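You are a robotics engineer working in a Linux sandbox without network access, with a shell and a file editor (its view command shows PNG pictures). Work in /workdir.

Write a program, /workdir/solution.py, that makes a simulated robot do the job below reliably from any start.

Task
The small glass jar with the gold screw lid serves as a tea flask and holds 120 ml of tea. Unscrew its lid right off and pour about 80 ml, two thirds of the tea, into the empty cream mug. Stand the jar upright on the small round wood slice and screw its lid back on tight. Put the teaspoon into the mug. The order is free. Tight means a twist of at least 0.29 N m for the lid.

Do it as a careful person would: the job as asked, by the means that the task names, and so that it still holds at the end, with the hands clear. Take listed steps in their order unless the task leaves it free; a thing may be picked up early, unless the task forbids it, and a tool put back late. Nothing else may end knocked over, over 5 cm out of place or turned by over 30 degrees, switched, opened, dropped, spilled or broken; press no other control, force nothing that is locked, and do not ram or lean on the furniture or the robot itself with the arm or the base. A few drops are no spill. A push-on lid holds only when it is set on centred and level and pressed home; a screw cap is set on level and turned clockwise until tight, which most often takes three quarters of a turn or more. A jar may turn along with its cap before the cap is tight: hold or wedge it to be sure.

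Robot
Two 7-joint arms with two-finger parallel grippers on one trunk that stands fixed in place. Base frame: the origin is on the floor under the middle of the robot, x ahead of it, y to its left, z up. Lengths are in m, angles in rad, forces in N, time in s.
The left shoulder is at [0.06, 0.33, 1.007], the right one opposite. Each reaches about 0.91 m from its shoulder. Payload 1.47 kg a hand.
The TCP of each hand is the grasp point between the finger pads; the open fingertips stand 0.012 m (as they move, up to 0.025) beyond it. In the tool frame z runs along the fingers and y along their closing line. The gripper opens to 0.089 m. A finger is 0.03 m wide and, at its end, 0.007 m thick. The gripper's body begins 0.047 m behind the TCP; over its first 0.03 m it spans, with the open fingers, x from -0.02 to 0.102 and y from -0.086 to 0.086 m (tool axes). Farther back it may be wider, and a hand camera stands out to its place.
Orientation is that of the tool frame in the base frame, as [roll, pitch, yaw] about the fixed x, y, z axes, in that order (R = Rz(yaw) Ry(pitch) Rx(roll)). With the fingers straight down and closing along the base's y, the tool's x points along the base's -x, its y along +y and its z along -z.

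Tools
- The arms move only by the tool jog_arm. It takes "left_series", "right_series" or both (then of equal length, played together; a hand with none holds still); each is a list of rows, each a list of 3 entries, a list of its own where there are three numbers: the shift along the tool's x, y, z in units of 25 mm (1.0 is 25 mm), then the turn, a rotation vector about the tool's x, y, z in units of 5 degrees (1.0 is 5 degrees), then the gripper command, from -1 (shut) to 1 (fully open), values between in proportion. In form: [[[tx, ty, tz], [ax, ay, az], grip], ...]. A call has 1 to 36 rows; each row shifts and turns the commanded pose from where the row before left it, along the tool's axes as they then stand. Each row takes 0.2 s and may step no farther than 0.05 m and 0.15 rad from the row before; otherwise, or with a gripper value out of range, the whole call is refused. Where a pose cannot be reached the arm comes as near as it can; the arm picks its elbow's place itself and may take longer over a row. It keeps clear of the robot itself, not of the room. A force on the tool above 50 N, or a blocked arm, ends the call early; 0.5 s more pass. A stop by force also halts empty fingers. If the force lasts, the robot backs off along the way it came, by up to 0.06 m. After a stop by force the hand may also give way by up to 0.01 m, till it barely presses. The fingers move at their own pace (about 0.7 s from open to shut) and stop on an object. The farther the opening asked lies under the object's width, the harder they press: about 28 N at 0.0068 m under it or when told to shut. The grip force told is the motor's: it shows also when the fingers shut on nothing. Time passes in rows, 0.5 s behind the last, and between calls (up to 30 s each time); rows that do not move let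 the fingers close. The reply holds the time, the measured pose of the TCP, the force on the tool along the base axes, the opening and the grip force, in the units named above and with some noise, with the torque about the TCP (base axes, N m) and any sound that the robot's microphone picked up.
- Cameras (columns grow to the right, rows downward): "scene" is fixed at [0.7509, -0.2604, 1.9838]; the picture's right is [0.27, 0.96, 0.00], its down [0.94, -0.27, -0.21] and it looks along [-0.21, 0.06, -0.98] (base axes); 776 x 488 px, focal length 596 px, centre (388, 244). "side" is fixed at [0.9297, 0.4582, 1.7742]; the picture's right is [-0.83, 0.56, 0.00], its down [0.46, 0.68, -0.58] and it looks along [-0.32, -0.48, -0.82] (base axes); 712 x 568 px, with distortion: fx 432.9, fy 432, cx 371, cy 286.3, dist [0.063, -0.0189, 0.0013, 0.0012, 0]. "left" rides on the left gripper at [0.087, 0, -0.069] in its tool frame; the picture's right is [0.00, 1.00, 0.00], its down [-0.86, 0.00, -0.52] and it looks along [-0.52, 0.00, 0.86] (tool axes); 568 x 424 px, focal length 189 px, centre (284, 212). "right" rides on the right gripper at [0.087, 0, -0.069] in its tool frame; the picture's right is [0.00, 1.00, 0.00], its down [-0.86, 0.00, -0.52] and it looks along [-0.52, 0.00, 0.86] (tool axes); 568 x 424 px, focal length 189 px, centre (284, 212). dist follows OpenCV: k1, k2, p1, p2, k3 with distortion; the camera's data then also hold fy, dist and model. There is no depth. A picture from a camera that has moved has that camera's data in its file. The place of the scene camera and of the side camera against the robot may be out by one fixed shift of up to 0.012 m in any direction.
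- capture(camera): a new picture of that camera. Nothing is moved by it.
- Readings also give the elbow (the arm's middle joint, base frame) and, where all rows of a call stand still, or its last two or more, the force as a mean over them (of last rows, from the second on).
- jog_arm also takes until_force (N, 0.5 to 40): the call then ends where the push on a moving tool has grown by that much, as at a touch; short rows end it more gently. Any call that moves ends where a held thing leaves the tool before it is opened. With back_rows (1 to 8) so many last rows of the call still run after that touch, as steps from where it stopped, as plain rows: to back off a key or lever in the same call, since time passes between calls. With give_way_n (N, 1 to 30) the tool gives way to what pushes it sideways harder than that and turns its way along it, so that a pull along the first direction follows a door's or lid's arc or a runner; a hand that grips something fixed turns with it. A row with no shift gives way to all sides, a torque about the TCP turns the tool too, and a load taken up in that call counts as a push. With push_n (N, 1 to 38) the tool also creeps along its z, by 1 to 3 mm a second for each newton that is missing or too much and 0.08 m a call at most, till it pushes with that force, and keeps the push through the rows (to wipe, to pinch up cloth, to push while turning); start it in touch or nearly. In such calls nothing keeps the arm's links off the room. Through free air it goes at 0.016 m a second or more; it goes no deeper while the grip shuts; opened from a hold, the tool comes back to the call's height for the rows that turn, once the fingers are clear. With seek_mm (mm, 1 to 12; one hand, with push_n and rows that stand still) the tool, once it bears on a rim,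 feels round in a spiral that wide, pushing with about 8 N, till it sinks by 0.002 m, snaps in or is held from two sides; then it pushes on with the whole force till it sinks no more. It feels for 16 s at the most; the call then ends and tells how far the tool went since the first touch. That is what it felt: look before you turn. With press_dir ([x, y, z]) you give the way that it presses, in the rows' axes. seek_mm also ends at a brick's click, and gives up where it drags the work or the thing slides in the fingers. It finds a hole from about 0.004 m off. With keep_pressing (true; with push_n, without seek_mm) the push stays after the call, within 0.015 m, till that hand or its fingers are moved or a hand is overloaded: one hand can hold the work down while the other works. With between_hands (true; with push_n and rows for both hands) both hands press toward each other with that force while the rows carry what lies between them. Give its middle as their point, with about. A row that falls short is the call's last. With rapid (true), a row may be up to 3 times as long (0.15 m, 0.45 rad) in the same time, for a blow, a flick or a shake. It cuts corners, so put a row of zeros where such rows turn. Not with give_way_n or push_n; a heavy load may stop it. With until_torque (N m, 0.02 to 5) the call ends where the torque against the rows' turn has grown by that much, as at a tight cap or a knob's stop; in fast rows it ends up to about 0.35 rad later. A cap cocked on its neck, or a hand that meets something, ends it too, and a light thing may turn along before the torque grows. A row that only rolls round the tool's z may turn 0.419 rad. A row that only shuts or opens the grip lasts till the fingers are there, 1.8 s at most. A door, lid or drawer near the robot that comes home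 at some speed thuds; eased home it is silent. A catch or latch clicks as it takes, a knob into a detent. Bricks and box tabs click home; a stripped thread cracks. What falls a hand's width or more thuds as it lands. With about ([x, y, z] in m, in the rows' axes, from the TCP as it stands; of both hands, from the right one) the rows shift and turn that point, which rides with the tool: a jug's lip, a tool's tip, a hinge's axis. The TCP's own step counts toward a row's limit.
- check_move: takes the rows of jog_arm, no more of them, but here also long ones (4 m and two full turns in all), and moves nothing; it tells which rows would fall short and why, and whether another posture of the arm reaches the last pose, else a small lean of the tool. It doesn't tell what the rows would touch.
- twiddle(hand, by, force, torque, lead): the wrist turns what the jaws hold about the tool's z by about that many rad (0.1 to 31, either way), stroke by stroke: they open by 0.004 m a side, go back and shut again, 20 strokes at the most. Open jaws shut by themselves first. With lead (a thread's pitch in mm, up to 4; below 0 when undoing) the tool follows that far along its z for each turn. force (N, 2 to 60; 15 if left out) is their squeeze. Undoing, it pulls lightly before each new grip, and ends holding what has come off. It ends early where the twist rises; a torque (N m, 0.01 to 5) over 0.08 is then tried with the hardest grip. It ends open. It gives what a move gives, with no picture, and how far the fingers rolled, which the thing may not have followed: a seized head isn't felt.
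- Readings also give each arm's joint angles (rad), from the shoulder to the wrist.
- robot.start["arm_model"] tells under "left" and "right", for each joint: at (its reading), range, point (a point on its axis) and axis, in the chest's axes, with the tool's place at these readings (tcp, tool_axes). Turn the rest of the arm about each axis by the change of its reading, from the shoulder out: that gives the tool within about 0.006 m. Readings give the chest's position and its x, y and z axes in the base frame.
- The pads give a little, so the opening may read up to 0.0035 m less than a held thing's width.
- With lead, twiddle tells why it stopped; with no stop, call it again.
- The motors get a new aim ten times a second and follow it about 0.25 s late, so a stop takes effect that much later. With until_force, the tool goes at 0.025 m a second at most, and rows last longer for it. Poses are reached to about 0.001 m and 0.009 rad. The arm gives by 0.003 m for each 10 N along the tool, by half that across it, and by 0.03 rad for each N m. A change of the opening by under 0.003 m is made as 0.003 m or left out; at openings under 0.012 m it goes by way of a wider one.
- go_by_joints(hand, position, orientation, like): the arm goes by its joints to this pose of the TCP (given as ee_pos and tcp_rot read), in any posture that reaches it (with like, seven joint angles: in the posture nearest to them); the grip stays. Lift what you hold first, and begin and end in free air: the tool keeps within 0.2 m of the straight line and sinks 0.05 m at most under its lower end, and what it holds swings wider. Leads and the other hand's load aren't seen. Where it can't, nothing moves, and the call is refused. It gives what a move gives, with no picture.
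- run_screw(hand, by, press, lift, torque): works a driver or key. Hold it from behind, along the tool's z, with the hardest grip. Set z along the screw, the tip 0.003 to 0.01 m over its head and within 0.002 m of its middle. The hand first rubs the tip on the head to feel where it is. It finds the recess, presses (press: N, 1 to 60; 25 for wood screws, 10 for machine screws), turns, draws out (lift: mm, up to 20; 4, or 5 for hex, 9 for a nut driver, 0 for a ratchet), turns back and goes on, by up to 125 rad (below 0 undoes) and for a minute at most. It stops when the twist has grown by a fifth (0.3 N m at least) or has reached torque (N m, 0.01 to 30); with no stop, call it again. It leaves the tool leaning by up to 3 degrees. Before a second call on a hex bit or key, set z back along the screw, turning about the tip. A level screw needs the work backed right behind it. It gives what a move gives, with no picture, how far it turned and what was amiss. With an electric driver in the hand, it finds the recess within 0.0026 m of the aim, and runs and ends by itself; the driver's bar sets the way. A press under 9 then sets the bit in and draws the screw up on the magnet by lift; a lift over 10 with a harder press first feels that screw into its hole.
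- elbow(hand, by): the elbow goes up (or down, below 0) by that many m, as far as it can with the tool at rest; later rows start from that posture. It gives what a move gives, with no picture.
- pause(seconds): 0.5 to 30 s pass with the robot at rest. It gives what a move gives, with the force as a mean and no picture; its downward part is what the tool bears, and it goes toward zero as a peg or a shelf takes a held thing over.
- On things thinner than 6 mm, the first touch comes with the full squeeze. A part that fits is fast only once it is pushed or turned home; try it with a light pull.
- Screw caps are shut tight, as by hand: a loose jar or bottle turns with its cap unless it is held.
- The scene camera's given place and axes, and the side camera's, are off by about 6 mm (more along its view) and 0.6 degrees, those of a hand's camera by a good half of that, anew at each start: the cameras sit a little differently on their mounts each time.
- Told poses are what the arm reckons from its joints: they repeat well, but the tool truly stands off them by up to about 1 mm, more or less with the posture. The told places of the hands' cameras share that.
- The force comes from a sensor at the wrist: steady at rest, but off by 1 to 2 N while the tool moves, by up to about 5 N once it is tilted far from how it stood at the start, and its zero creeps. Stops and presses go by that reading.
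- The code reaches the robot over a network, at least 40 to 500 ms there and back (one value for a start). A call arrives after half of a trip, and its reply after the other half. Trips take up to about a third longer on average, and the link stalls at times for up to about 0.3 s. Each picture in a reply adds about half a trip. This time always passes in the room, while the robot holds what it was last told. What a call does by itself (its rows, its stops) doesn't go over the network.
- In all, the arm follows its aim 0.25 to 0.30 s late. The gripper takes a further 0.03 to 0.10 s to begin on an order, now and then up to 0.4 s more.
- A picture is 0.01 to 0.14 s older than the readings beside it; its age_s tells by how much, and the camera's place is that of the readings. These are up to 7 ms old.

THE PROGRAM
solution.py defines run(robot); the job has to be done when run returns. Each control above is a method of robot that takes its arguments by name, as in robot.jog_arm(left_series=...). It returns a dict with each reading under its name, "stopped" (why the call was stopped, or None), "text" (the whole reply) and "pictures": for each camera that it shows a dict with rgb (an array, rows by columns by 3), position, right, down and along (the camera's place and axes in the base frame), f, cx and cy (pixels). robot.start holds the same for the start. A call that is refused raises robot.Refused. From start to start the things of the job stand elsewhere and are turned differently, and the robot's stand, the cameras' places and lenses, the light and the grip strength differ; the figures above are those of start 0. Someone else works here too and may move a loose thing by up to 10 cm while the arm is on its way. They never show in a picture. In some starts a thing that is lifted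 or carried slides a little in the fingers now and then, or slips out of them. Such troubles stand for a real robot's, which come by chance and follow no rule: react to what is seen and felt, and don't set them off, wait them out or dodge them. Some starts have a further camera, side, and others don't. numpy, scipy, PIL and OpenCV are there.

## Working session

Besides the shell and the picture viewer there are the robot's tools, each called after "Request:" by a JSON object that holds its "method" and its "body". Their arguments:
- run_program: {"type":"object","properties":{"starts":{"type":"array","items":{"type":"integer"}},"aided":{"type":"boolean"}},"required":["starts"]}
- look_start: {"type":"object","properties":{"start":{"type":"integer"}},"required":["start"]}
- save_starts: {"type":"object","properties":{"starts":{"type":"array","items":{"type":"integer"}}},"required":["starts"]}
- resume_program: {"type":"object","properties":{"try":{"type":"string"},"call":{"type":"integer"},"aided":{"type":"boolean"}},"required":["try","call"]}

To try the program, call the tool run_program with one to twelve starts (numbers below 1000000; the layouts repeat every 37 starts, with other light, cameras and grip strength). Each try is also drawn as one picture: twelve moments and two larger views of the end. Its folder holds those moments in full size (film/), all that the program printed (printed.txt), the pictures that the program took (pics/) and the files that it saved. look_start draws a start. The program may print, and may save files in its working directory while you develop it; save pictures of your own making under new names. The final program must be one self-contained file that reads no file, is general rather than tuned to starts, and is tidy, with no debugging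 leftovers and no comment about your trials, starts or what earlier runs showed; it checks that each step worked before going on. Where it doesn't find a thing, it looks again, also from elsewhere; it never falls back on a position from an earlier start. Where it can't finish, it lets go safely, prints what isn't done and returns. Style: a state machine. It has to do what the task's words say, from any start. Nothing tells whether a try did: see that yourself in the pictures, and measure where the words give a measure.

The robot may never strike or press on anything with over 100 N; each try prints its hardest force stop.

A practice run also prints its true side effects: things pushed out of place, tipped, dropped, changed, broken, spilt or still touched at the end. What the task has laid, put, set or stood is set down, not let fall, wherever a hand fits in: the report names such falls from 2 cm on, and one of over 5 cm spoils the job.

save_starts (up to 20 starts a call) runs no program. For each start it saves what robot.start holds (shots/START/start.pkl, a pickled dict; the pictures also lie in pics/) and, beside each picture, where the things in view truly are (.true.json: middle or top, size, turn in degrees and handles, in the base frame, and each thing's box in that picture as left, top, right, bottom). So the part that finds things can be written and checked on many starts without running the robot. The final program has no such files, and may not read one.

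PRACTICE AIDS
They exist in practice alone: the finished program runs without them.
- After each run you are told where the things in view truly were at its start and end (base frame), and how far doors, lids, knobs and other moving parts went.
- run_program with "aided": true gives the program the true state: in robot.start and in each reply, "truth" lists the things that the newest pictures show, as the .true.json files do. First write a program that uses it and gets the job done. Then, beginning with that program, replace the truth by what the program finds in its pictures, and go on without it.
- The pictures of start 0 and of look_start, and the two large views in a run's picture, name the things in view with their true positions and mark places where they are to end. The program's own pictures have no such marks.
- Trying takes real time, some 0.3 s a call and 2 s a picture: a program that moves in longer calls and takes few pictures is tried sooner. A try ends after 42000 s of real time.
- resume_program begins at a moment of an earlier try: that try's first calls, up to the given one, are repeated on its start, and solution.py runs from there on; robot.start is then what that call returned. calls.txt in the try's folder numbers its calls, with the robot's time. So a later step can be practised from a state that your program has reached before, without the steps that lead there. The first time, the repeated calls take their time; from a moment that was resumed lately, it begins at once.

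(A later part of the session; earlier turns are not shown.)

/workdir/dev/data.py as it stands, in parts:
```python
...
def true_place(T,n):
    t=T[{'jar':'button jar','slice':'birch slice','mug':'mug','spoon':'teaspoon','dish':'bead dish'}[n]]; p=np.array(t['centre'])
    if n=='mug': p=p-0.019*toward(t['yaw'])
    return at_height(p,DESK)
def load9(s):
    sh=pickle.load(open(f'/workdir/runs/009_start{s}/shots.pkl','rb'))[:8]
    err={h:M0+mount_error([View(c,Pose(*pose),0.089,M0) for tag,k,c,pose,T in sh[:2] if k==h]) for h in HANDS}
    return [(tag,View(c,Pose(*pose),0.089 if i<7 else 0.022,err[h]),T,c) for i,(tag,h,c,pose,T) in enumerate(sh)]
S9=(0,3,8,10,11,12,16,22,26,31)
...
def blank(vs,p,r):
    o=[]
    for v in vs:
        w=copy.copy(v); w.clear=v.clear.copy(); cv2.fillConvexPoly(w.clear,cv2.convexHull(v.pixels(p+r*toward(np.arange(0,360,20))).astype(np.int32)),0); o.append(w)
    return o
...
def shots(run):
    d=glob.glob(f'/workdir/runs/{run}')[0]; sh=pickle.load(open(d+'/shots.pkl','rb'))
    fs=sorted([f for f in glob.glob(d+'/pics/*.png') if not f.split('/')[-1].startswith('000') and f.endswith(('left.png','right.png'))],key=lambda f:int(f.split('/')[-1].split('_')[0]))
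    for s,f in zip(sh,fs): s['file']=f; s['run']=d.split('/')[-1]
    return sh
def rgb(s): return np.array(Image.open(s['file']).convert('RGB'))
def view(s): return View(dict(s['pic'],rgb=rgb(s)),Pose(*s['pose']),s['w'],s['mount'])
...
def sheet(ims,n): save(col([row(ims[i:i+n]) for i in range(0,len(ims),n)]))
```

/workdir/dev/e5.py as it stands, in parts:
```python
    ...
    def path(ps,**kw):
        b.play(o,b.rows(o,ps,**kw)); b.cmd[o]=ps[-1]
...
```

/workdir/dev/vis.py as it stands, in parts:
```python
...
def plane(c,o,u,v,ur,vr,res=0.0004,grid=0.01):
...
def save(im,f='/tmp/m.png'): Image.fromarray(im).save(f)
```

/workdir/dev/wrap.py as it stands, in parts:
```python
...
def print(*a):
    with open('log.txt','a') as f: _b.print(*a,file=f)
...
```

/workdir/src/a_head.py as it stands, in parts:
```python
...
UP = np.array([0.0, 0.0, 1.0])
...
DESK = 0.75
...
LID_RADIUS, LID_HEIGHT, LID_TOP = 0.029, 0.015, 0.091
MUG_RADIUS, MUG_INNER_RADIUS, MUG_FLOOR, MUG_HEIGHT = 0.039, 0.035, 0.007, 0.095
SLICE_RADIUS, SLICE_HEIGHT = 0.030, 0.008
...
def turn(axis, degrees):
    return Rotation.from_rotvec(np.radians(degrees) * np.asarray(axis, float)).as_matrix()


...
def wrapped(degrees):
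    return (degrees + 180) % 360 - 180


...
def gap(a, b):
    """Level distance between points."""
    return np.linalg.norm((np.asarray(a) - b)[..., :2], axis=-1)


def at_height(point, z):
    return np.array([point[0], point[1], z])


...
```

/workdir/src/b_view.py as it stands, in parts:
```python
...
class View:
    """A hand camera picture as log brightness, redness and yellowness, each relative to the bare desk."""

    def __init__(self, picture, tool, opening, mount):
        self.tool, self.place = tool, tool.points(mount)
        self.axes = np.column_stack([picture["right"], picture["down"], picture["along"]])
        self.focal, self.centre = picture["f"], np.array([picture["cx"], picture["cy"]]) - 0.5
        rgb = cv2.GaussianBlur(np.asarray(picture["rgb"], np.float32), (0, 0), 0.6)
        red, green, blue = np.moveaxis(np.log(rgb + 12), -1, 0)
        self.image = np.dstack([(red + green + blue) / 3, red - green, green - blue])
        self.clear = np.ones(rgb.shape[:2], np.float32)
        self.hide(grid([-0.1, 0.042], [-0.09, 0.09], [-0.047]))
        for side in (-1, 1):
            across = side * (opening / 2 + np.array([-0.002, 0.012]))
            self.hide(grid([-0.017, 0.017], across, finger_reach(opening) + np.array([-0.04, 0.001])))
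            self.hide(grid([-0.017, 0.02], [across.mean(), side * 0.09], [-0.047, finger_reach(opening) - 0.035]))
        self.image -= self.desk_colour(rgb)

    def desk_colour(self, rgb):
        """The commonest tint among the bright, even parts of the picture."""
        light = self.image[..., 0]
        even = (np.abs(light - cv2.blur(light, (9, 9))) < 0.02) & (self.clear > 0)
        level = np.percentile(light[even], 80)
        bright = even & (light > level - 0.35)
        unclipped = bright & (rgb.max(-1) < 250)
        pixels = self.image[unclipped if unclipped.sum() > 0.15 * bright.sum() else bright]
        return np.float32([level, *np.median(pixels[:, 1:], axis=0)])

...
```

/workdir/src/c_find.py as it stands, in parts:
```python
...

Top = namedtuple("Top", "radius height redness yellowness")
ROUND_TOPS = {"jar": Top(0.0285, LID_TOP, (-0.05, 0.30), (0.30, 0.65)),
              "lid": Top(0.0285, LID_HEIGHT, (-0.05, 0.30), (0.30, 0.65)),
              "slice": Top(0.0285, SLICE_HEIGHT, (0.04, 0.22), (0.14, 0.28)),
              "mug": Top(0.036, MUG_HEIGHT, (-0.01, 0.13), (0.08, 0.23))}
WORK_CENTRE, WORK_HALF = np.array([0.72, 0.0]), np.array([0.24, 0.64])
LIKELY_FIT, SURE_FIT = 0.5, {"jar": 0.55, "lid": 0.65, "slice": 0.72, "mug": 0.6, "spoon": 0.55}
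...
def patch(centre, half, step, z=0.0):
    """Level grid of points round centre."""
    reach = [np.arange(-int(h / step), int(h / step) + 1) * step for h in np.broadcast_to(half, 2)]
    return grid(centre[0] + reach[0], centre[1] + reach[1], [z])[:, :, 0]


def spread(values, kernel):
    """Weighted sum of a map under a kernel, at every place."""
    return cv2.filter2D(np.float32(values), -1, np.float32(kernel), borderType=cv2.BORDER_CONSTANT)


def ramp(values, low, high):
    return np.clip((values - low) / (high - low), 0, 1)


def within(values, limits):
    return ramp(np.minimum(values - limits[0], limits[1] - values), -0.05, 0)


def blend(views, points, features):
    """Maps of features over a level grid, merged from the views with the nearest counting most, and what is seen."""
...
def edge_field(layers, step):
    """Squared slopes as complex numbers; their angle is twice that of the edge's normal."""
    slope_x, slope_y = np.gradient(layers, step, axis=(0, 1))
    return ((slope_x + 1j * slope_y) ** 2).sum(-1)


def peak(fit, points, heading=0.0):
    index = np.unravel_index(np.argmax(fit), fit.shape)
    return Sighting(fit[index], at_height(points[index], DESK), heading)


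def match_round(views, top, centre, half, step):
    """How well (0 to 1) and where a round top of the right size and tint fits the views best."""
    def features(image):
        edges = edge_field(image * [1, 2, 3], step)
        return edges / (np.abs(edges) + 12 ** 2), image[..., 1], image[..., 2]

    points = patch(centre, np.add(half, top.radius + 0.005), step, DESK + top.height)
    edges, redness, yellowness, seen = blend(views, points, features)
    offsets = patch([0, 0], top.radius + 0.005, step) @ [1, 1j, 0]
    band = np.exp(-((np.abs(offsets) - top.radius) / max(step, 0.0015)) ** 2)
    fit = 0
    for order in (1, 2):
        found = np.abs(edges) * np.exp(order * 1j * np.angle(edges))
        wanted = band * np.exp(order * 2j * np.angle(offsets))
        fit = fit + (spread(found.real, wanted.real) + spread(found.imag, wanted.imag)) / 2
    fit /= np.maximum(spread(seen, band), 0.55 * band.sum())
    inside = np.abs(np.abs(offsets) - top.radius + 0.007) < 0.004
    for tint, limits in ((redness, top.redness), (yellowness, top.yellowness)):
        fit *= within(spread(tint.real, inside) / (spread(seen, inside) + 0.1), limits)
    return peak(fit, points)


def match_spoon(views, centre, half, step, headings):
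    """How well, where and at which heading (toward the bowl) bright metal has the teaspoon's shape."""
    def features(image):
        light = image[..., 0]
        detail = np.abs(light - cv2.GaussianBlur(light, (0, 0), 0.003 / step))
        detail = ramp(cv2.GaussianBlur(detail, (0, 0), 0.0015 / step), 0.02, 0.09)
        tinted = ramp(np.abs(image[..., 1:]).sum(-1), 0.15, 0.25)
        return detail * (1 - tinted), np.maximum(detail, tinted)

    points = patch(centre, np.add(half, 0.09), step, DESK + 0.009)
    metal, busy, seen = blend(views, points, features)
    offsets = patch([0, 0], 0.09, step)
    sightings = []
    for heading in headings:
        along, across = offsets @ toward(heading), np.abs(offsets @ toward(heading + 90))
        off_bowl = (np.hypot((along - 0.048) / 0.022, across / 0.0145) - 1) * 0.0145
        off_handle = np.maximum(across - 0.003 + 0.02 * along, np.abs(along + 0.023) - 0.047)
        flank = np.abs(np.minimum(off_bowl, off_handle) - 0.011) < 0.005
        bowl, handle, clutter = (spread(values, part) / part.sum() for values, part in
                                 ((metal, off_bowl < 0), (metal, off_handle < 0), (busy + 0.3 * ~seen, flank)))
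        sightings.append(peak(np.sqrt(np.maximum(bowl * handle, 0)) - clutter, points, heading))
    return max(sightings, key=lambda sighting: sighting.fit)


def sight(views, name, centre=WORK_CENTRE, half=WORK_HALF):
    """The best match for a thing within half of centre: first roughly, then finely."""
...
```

View /tmp/m.png

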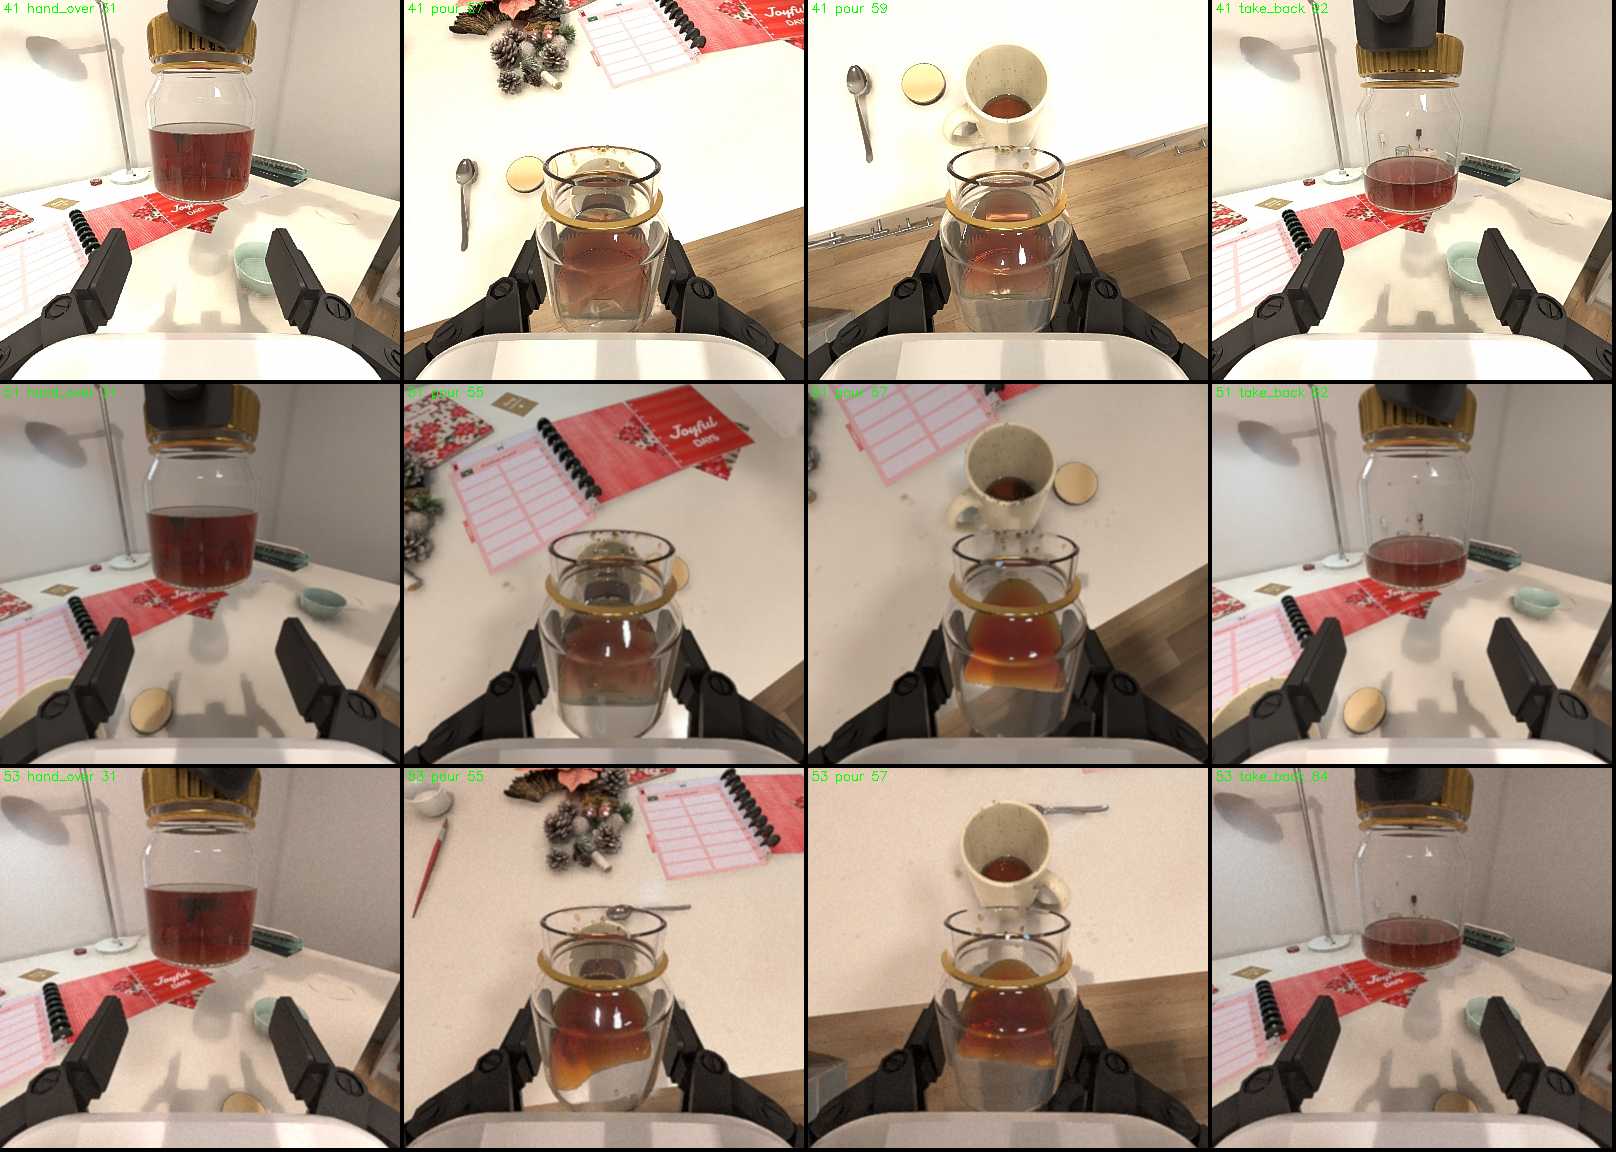

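```bash
cd /workdir; cat > /tmp/a.py <<'E'
exec(open('/workdir/dev/data.py').read())
import vis
ims=[]
for state,k in [('hand_over',0),('take_back',1)]:
  for st in (41,51,53):
    S=shots(f'013_start{st}')
    s=[s for s in S if s['state']==state][k]; v=view(s); t=s['truth']['button jar']; print(t, s['truth']['lid'])
    c={k:np.array(x) for k,x in s['pic'].items()}; c['rgb']=rgb(s); c['position']=v.place
    foot=np.array(t['centre'])-UP*0.044
    print(v.place-foot)
    ims.append(vis.plane(c,foot,v.axes[:,0],UP,(-0.05,0.05),(-0.015,0.1),0.0002))
sheet(ims,3)
E
python3 /tmp/a.py | cut -c1-400 | head -4
```

```text
{'name': 'button jar', 'centre': [0.68, -0.18, 1.029], 'size': [0.068, 0.068, 0.088], 'yaw': 62.0, 'tilt': 0, 'foot_top_z': [0.985, 1.073]} {'name': 'lid', 'centre': [0.68, -0.18, 1.069], 'size': [0.058, 0.057, 0.015], 'yaw': 62.0, 'tilt': 0, 'foot_top_z': [1.061, 1.077]}
[-0.1    0.084  0.055]
{'name': 'button jar', 'centre': [0.68, -0.18, 1.028], 'size': [0.068, 0.068, 0.088], 'yaw': -85.0, 'tilt': 0, 'foot_top_z': [0.983, 1.072]} {'name': 'lid', 'centre': [0.681, -0.18, 1.068], 'size': [0.058, 0.057, 0.015], 'yaw': -85.0, 'tilt': 0, 'foot_top_z': [1.06, 1.075]}
[-0.094  0.079  0.053]
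```

View /tmp/m.png

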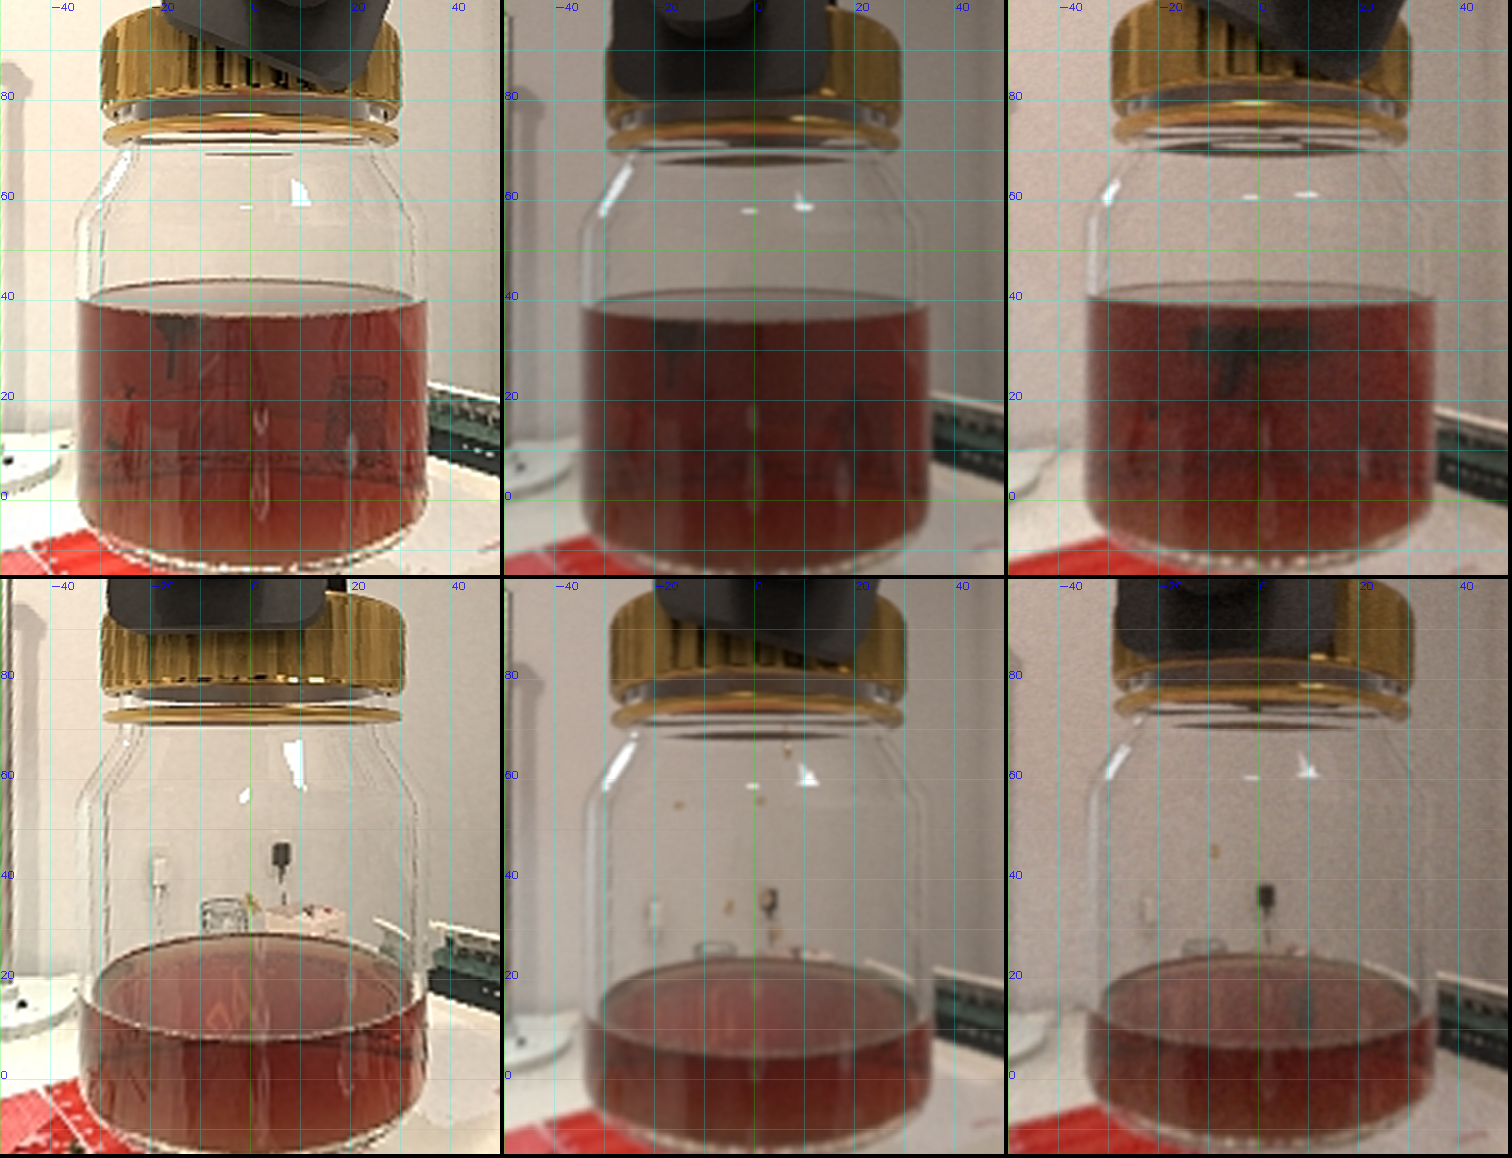

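```bash
cd /workdir; python3 - <<'E'
s=open('src/b_view.py').read()
s=s.replace('''"""A hand camera picture as log brightness, redness and yellowness, each relative to the bare desk."""''','''"""A hand camera picture as log brightness, redness and yellowness relative to the bare desk, and glare."""''')
s=s.replace("red - green, green - blue])","red - green, green - blue, rgb.max(-1) > 248])")
s=s.replace("self.image -= self.desk_colour(rgb)","self.image[..., :3] -= self.desk_colour()").replace("def desk_colour(self, rgb)","def desk_colour(self)")
s=s.replace("bright & (rgb.max(-1) < 250)","bright & (self.image[..., 3] == 0)").replace("pixels[:, 1:]","pixels[:, 1:3]")
open('src/b_view.py','w').write(s)
s=open('src/c_find.py').read()
s=s.replace('''        edges = edge_field(image * [1, 2, 3], step)
        return edges / (np.abs(edges) + 12 ** 2), image[..., 1], image[..., 2]
''','''        edges = edge_field(image[..., :3] * [1, 2, 3], step)
        tinted = within(image[..., 1], top.redness) * within(image[..., 2], top.yellowness)
        return edges / (np.abs(edges) + 12 ** 2), np.maximum(tinted, image[..., 3])
''').replace("edges, redness, yellowness, seen =","edges, tinted, seen =").replace('''    for tint, limits in ((redness, top.redness), (yellowness, top.yellowness)):
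        fit *= within(spread(tint.real, inside) / (spread(seen, inside) + 0.1), limits)
    return peak(fit, points)''','''    return peak(fit * ramp(spread(tinted.real, inside) / (spread(seen, inside) + 0.1), 0.15, 0.5), points)''').replace("image[..., 1:]","image[..., 1:3]")
open('src/c_find.py','w').write(s)
E
cat > dev/ev.py <<'E'
exec(open('/workdir/dev/data.py').read())
import os
def surveys(runs):
    out=[]
    for s in S9:
        L=load9(s); out.append((f'9_{s}',[v for tag,v,T,c in L[2:6]],L[5][2]))
    for r in runs:
        S=[s for s in shots(r) if s['state']=='survey'][:4]; out.append((r,[view(s) for s in S],S[-1]['truth']))
    return out
RUNS=[os.path.basename(d) for d in sorted(glob.glob('/workdir/runs/013_*'))]
def ev(SV,names):
    for n in names:
        o=[]
        for tag,vs,T in SV:
            p=true_place(T,n); t=sight(vs,n,p,0.02)
            h={'spoon':0.009}.get(n) or ROUND_TOPS[n].height
            f=sight(blank(vs,p+UP*h,0.08 if n=='spoon' else 0.05),n)
            o.append((t.fit,f.fit,*((t.place-p)[:2]*1000)))
        o=np.array(o); print(n,'\n true',o[:,0].round(2),'\n fals',o[:,1].round(2),'\n err mean',o[:,2:].mean(0),'max',abs(o[:,2:]).max(0))
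E
cat > /tmp/a.py <<'E'
exec(open('/workdir/dev/ev.py').read())
print([t for t,*_ in load9(0)], type(load9(0)[5][2]))
SV=surveys(RUNS); print([s[0][-3:] for s in SV]); ev(SV,['mug','jar','slice','spoon'])
E
time python3 /tmp/a.py
```

```text
['survey', 'survey', 'button jar', 'birch slice', 'mug', 'teaspoon', 'teaspoon', 'teaspoon'] <class 'dict'>
['9_0', '9_3', '9_8', '_10', '_11', '_12', '_16', '_22', '_26', '_31', 't38', 't40', 't41', 't48', 't51', 't53', 't63', 't69']
mug 
 true [0.73 0.79 0.85 0.72 0.77 0.78 0.75 0.81 0.71 0.79 0.88 0.86 0.83 0.9  0.91 0.89 0.86 0.88] 
 fals [0.4  0.29 0.41 0.33 0.46 0.32 0.4  0.35 0.49 0.43 0.38 0.33 0.33 0.39 0.52 0.33 0.34 0.34] 
 err mean [-0.678  0.189] max [2.  2.1]
jar 
 true [0.83 0.85 0.89 0.85 0.9  0.92 0.9  0.9  0.88 0.86 0.86 0.71 0.66 0.72 0.93 0.66 0.78 0.74] 
 fals [0.19 0.31 0.34 0.25 0.16 0.08 0.41 0.13 0.03 0.32 0.33 0.31 0.3  0.25 0.17 0.26 0.49 0.35] 
 err mean [-0.678  0.289] max [2.7 3.3]
slice 
 true [0.9  0.92 0.92 0.91 0.95 0.91 0.96 0.95 0.92 0.93 0.93 0.9  0.9  0.9  0.91 0.91 0.88 0.89] 
 fals [0.4  0.41 0.48 0.38 0.4  0.32 0.69 0.41 0.34 0.37 0.34 0.35 0.49 0.49 0.6  0.31 0.41 0.33] 
 err mean [-0.45   0.111] max [3.3 3.3]
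spoon 
 true [0.85 0.81 0.8  0.79 0.72 0.74 0.89 0.77 0.83 0.66 0.57 0.52 0.79 0.55 0.75 0.64 0.57 0.83] 
 fals [0.56 0.55 0.51 0.51 0.47 0.43 0.44 0.45 0.51 0.47 0.39 0.42 0.3  0.34 0.38 0.34 0.58 0.35] 
 err mean [-0.333 -0.556] max [3. 4.]
real	1m11.070s
user	1m9.843s
sys	0m1.454s
```

```bash
cd /workdir; cat > /tmp/a.py <<'E'
exec(open('/workdir/dev/ev.py').read())
SV=surveys(RUNS); a=[];b=[]
def pic(vs,p,h):
    o=patch([0,0],(0.09,0.035),0.0007); P=at_height(p,DESK+0.009)+o@turn(UP,h).T
    l,r,y,seen=blend(vs,P,lambda im:[im[...,0],im[...,1],im[...,2]])
    return np.uint8(np.clip(200*np.exp(np.dstack([l+r,l,l-y])),0,255)*seen[...,None])
for tag,vs,T in SV[:3]+SV[5:]:
    p=true_place(T,'spoon'); t=sight(vs,'spoon',p,0.02); vb=blank(vs,p,0.08); f=sight(vb,'spoon')
    a.append(lab(pic(vs,t.place,t.heading),'%s %.2f'%(tag[-2:],t.fit))); b.append(lab(pic(vb,f.place,f.heading),'%.2f %.2f'%(f.fit,f.place[0])))
sheet(a+b,16)
E
time python3 /tmp/a.py
```

```text
real	0m47.470s
user	0m47.086s
sys	0m0.442s
```

View /tmp/m.png

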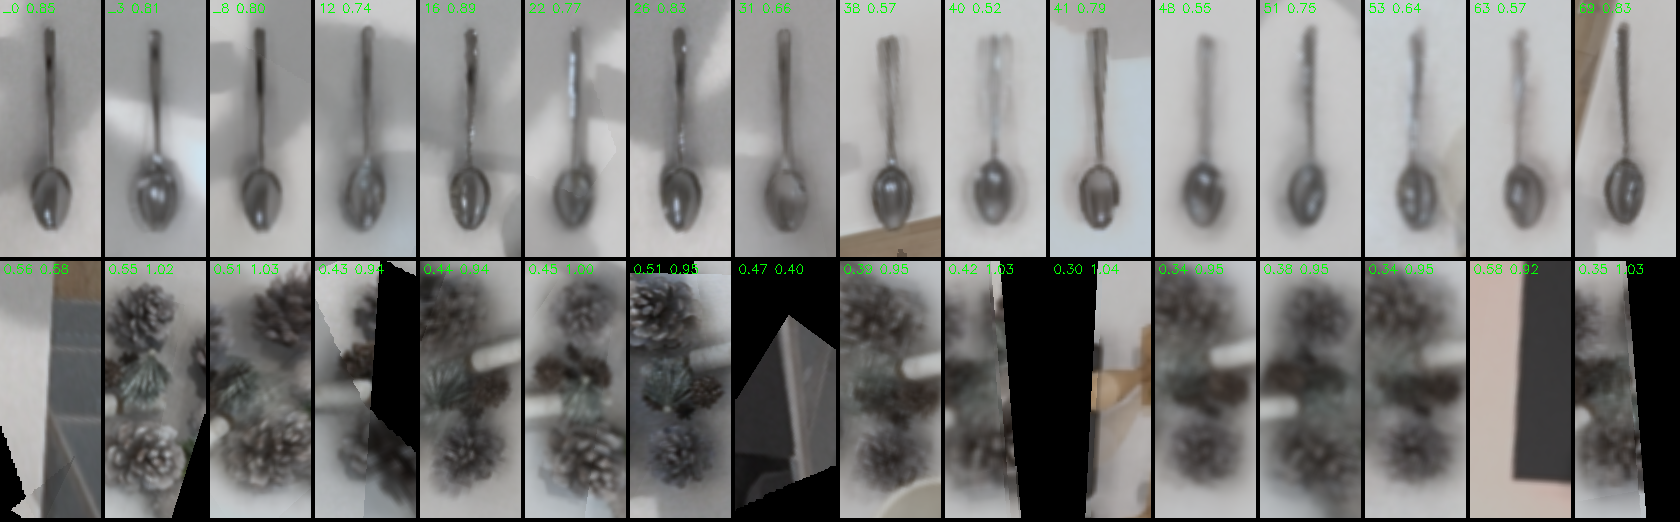

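```bash
cd /workdir; python3 - <<'E'
s=open('src/c_find.py').read()
a=s.index("        light = image[..., 0]\n        detail"); b=s.index("    points = patch(centre, np.add(half, 0.09)")
s=s[:a]+'''        light = image[..., 0]
        grey = 1 - ramp(np.abs(image[..., 1:3]).sum(-1), 0.18, 0.28)
        glint = narrow_peaks(light, 0.008 / step)
        broad, thin = (np.maximum(glint, narrow_peaks(-light, width / step)) for width in (0.04, 0.016))
        busy = np.max([1 - grey, ramp(broad, 0.2, 0.5), ramp(thin, 0.06, 0.2), light < -0.9], axis=0)
        return grey * ramp(broad, 0.1, 0.35), grey * ramp(thin, 0.04, 0.18), busy

'''+s[b:]
s=s.replace("metal, busy, seen = blend","broad, thin, busy, seen = blend").replace("((metal, off_bowl < 0), (metal, off_handle < 0)","((broad, off_bowl < 0), (thin, off_handle < 0)").replace("0.3 * ~seen","0.5 * ~seen")
s=s.replace('''def peak(fit''','''def narrow_peaks(values, width):
    """By how much the parts narrower than width (in cells) rise above their surroundings."""
    return cv2.morphologyEx(values, cv2.MORPH_TOPHAT, cv2.getStructuringElement(cv2.MORPH_ELLIPSE, (int(width) | 1,) * 2))


def peak(fit''')
open('src/c_find.py','w').write(s)
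E
cat >> dev/ev.py <<'E'
def closeups(n):
    tn={'jar':'button jar','slice':'birch slice','spoon':'teaspoon','mug':'mug'}[n]
    return [(f'9_{s}',[v],T) for s in S9 for tag,v,T,c in load9(s)[:7] if tag==tn]
def evc(L,n):
    o=[]
    for tag,vs,T in L:
        p=true_place(T,n); t=sight(vs,n,p,0.12); e=(t.place-p)*1000
        if n=='spoon': e=e@turn(UP,T['teaspoon']['yaw']); e[2]=wrapped(t.heading-T['teaspoon']['yaw'])
        o.append((t.fit,*e))
    o=np.array(o); print(n,'close\n',o[:,0].round(2),'\n',o[:,1:].T.round(1))
E
cat > /tmp/a.py <<'E'
exec(open('/workdir/dev/ev.py').read())
SV=surveys(RUNS); ev(SV,['spoon']); evc(closeups('spoon'),'spoon')
L=[];M=[]
for r in RUNS:
    S=shots(r); 
    L+=[(r,[view(s)],s['truth']) for s in [s for s in S if s['state']=='take_jar'][:2]]
    for s in S:
        if s['state']=='survey' and gap(view(s).place,true_place(s['truth'],'mug'))<0.06: M.append((r,[view(s)],s['truth']))
evc(L,'jar'); print([m[0][-2:] for m in M]); evc(M,'mug')
L=[]
for d in sorted(glob.glob('runs/012*')):
    s=shots(d[5:])[0]; L.append((d,[view(s)],s['truth']))
evc(L,'jar')
E
time python3 /tmp/a.py
```

```text
spoon 
 true [0.93 0.93 0.85 0.94 0.86 0.86 0.9  0.9  0.92 0.86 0.66 0.68 0.87 0.84 0.85 0.8  0.81 0.84] 
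 fals [0.54 0.61 0.51 0.59 0.51 0.46 0.53 0.55 0.49 0.4  0.49 0.44 0.41 0.44 0.47 0.52 0.44 0.43] 
 err mean [-0.389 -0.444] max [4. 2.]
spoon close
 [0.93 0.85 0.95 0.96 0.87 0.82 0.94 0.82 0.95 0.83 0.87 0.79 0.9  0.83 0.91 0.87 0.92 0.92 0.84 0.71] 
 [[-2.2 -2.2  0.  -1.  -0.3 -1.3 -2.2 -5.  -2.9 -6.1 -0.8 -2.8 -1.  -6.  -0.9 -3.1 -0.4 -2.6 -3.1 -5.1]
 [ 0.4  0.4  0.  -1.   0.9  0.6 -0.2  0.5  0.6  0.2 -0.6  0.2  1.   0.2  0.5  0.5 -0.9 -1.2 -0.8 -0.6]
 [-1.  -1.   0.5  0.5 -1.  -1.   1.   1.   1.   1.   1.   1.  -0.5 -2.   2.   2.  -1.5 -1.5  0.5  0.5]]
jar close
 [0.85 0.84 0.84 0.72 0.84 0.77 0.9  0.79 0.59 0.61 0.67 0.67] 
 [[  0.7   1.3   3.3  -1.4  -2.   -0.7   4.    0.7  54.   -1.5   2.    2. ]
 [  0.    0.    2.    1.3   1.3   1.3   1.3   1.3 100.7   2.    0.   -0.7]
 [  0.    0.    0.    0.    0.    0.    0.    0.    0.    0.    0.    0. ]]
['38', '38', '38', '38', '41', '41', '41', '41', '41', '41', '51', '53', '53', '53', '53', '63', '63', '63', '63', '63', '63', '63', '63', '69', '69', '69', '69']
mug close
 [0.8  0.77 0.8  0.78 0.81 0.76 0.83 0.71 0.83 0.84 0.85 0.78 0.71 0.75 0.73 0.87 0.81 0.84 0.79 0.86 0.82 0.85 0.79 0.78 0.78 0.76 0.77] 
 [[ 0.   2.   0.   1.3  0.7 -0.7  0.7 -1.3  0.7  0.7 -1.3  3.3  3.6 -1.3  3.6 -0.7 -0.7 -0.7 -0.7 -0.7 -0.7 -0.7 -0.6  0.  -0.7 -0.7 -0.7]
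 [ 0.7 -1.3  0.  -1.3  1.3  2.   1.3  0.7  1.3  1.3  3.3 -2.7 -2.1  0.  -2.1 -1.3  0.  -0.6  0.  -0.6 -0.7 -1.3  0.   0.  -0.7  0.7  0. ]
 [ 0.   0.   0.   0.   0.   0.   0.   0.   0.   0.   0.   0.   0.   0.   0.   0.   0.   0.   0.   0.   0.   0.   0.   0.   0.   0.   0. ]]
jar close
 [0.6  0.71 0.61 0.63 0.65 0.61 0.67 0.67 0.75 0.54 0.61 0.59] 
 [[ 6.7 -4.7 -9.3 -4.8 -0.7 -8.   1.3 -0.7 -0.7  7.4 -2.   9.4]
 [ 3.3 -1.3 -2.7  1.3  3.3  1.3  2.7  2.7  0.7 -1.9  2.   2.6]
 [ 0.   0.   0.   0.   0.   0.   0.   0.   0.   0.   0.   0. ]]
real	1m19.679s
user	1m18.822s
sys	0m1.001s
```

```bash
cd /workdir; python3 - <<'E'
s=open('src/b_view.py').read()
s=s.replace("green - blue, rgb.max(-1) > 248])","green - blue, rgb[..., 1] > 240])")
s=s.replace("self.desk_colour()","self.desk_colour(rgb)").replace("def desk_colour(self)","def desk_colour(self, rgb)").replace("bright & (self.image[..., 3] == 0)","bright & (rgb.max(-1) < 250)")
open('src/b_view.py','w').write(s)
s=open('src/c_find.py').read()
a=s.index('Top = namedtuple'); b=s.index('WORK_CENTRE, WORK_HALF =')
s=s[:a]+'''Top = namedtuple("Top", "radius height yellowness")
ROUND_TOPS = {"jar": Top(0.0285, LID_TOP, (0.30, 0.75)), "lid": Top(0.0285, LID_HEIGHT, (0.30, 0.75)),
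              "slice": Top(0.0285, SLICE_HEIGHT, (0.14, 0.28)), "mug": Top(0.036, MUG_HEIGHT, (0.08, 0.25))}
'''+s[b:]
s=s.replace("within(image[..., 1], top.redness)","within(image[..., 1], (-0.1, 0.3))")
open('src/c_find.py','w').write(s)
E
cat > /tmp/a.py <<'E'
exec(open('/workdir/dev/ev.py').read())
SV=surveys(RUNS); a=[];b=[]
ev(SV,['mug','jar','slice'])
def pic(vs,p,h):
    o=patch([0,0],(0.09,0.035),0.0007); P=at_height(p,DESK+0.009)+o@turn(UP,h).T
    l,r,y,seen=blend(vs,P,lambda im:[im[...,0],im[...,1],im[...,2]])
    return np.uint8(np.clip(200*np.exp(np.dstack([l+r,l,l-y])),0,255)*seen[...,None])
for tag,vs,T in SV[:16]:
    p=true_place(T,'spoon'); vb=blank(vs,p,0.08); f=sight(vb,'spoon')
    b.append(lab(pic(vb,f.place,f.heading),'%.2f %.2f'%(f.fit,f.place[0])))
L=[]
for r in RUNS:
    S=shots(r); L+=[s for s in S if s['state']=='take_jar'][:2]
evc([(0,[view(s)],s['truth']) for s in L],'jar')
L=L[1::2]+[shots(d[5:])[0] for d in sorted(glob.glob('runs/012*'))][:10]
a=[lab(rgb(s)[130:330,184:384],s['run']) for s in L]
save(col([row(b),row(a[:8]),row(a[8:])]))
E
time python3 /tmp/a.py
```

```text
mug 
 true [0.73 0.79 0.85 0.72 0.77 0.78 0.75 0.81 0.71 0.79 0.88 0.86 0.83 0.9  0.91 0.89 0.86 0.88] 
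 fals [0.41 0.29 0.41 0.38 0.46 0.32 0.28 0.39 0.49 0.43 0.38 0.4  0.34 0.39 0.52 0.33 0.56 0.38] 
 err mean [-0.678  0.189] max [2.  2.1]
jar 
 true [0.83 0.85 0.89 0.85 0.9  0.92 0.9  0.9  0.88 0.86 0.86 0.71 0.66 0.72 0.93 0.66 0.78 0.74] 
 fals [0.18 0.07 0.34 0.25 0.16 0.05 0.16 0.13 0.03 0.13 0.33 0.31 0.25 0.25 0.17 0.27 0.4  0.35] 
 err mean [-0.678  0.289] max [2.7 3.3]
slice 
 true [0.9  0.92 0.92 0.91 0.95 0.91 0.96 0.95 0.92 0.93 0.93 0.9  0.9  0.9  0.91 0.91 0.88 0.89] 
 fals [0.4  0.41 0.48 0.38 0.4  0.32 0.5  0.41 0.34 0.37 0.4  0.35 0.49 0.49 0.6  0.34 0.42 0.3 ] 
 err mean [-0.45   0.111] max [3.3 3.3]
jar close
 [0.85 0.84 0.84 0.72 0.84 0.77 0.9  0.79 0.53 0.61 0.67 0.67] 
 [[ 0.7  1.3  3.3 -1.4 -2.  -0.7  4.   0.7 -2.  -1.5  2.   2. ]
 [ 0.   0.   2.   1.3  1.3  1.3  1.3  1.3  2.   2.   0.  -0.7]
 [ 0.   0.   0.   0.   0.   0.   0.   0.   0.   0.   0.   0. ]]
real	0m57.380s
user	0m56.852s
sys	0m1.098s
```

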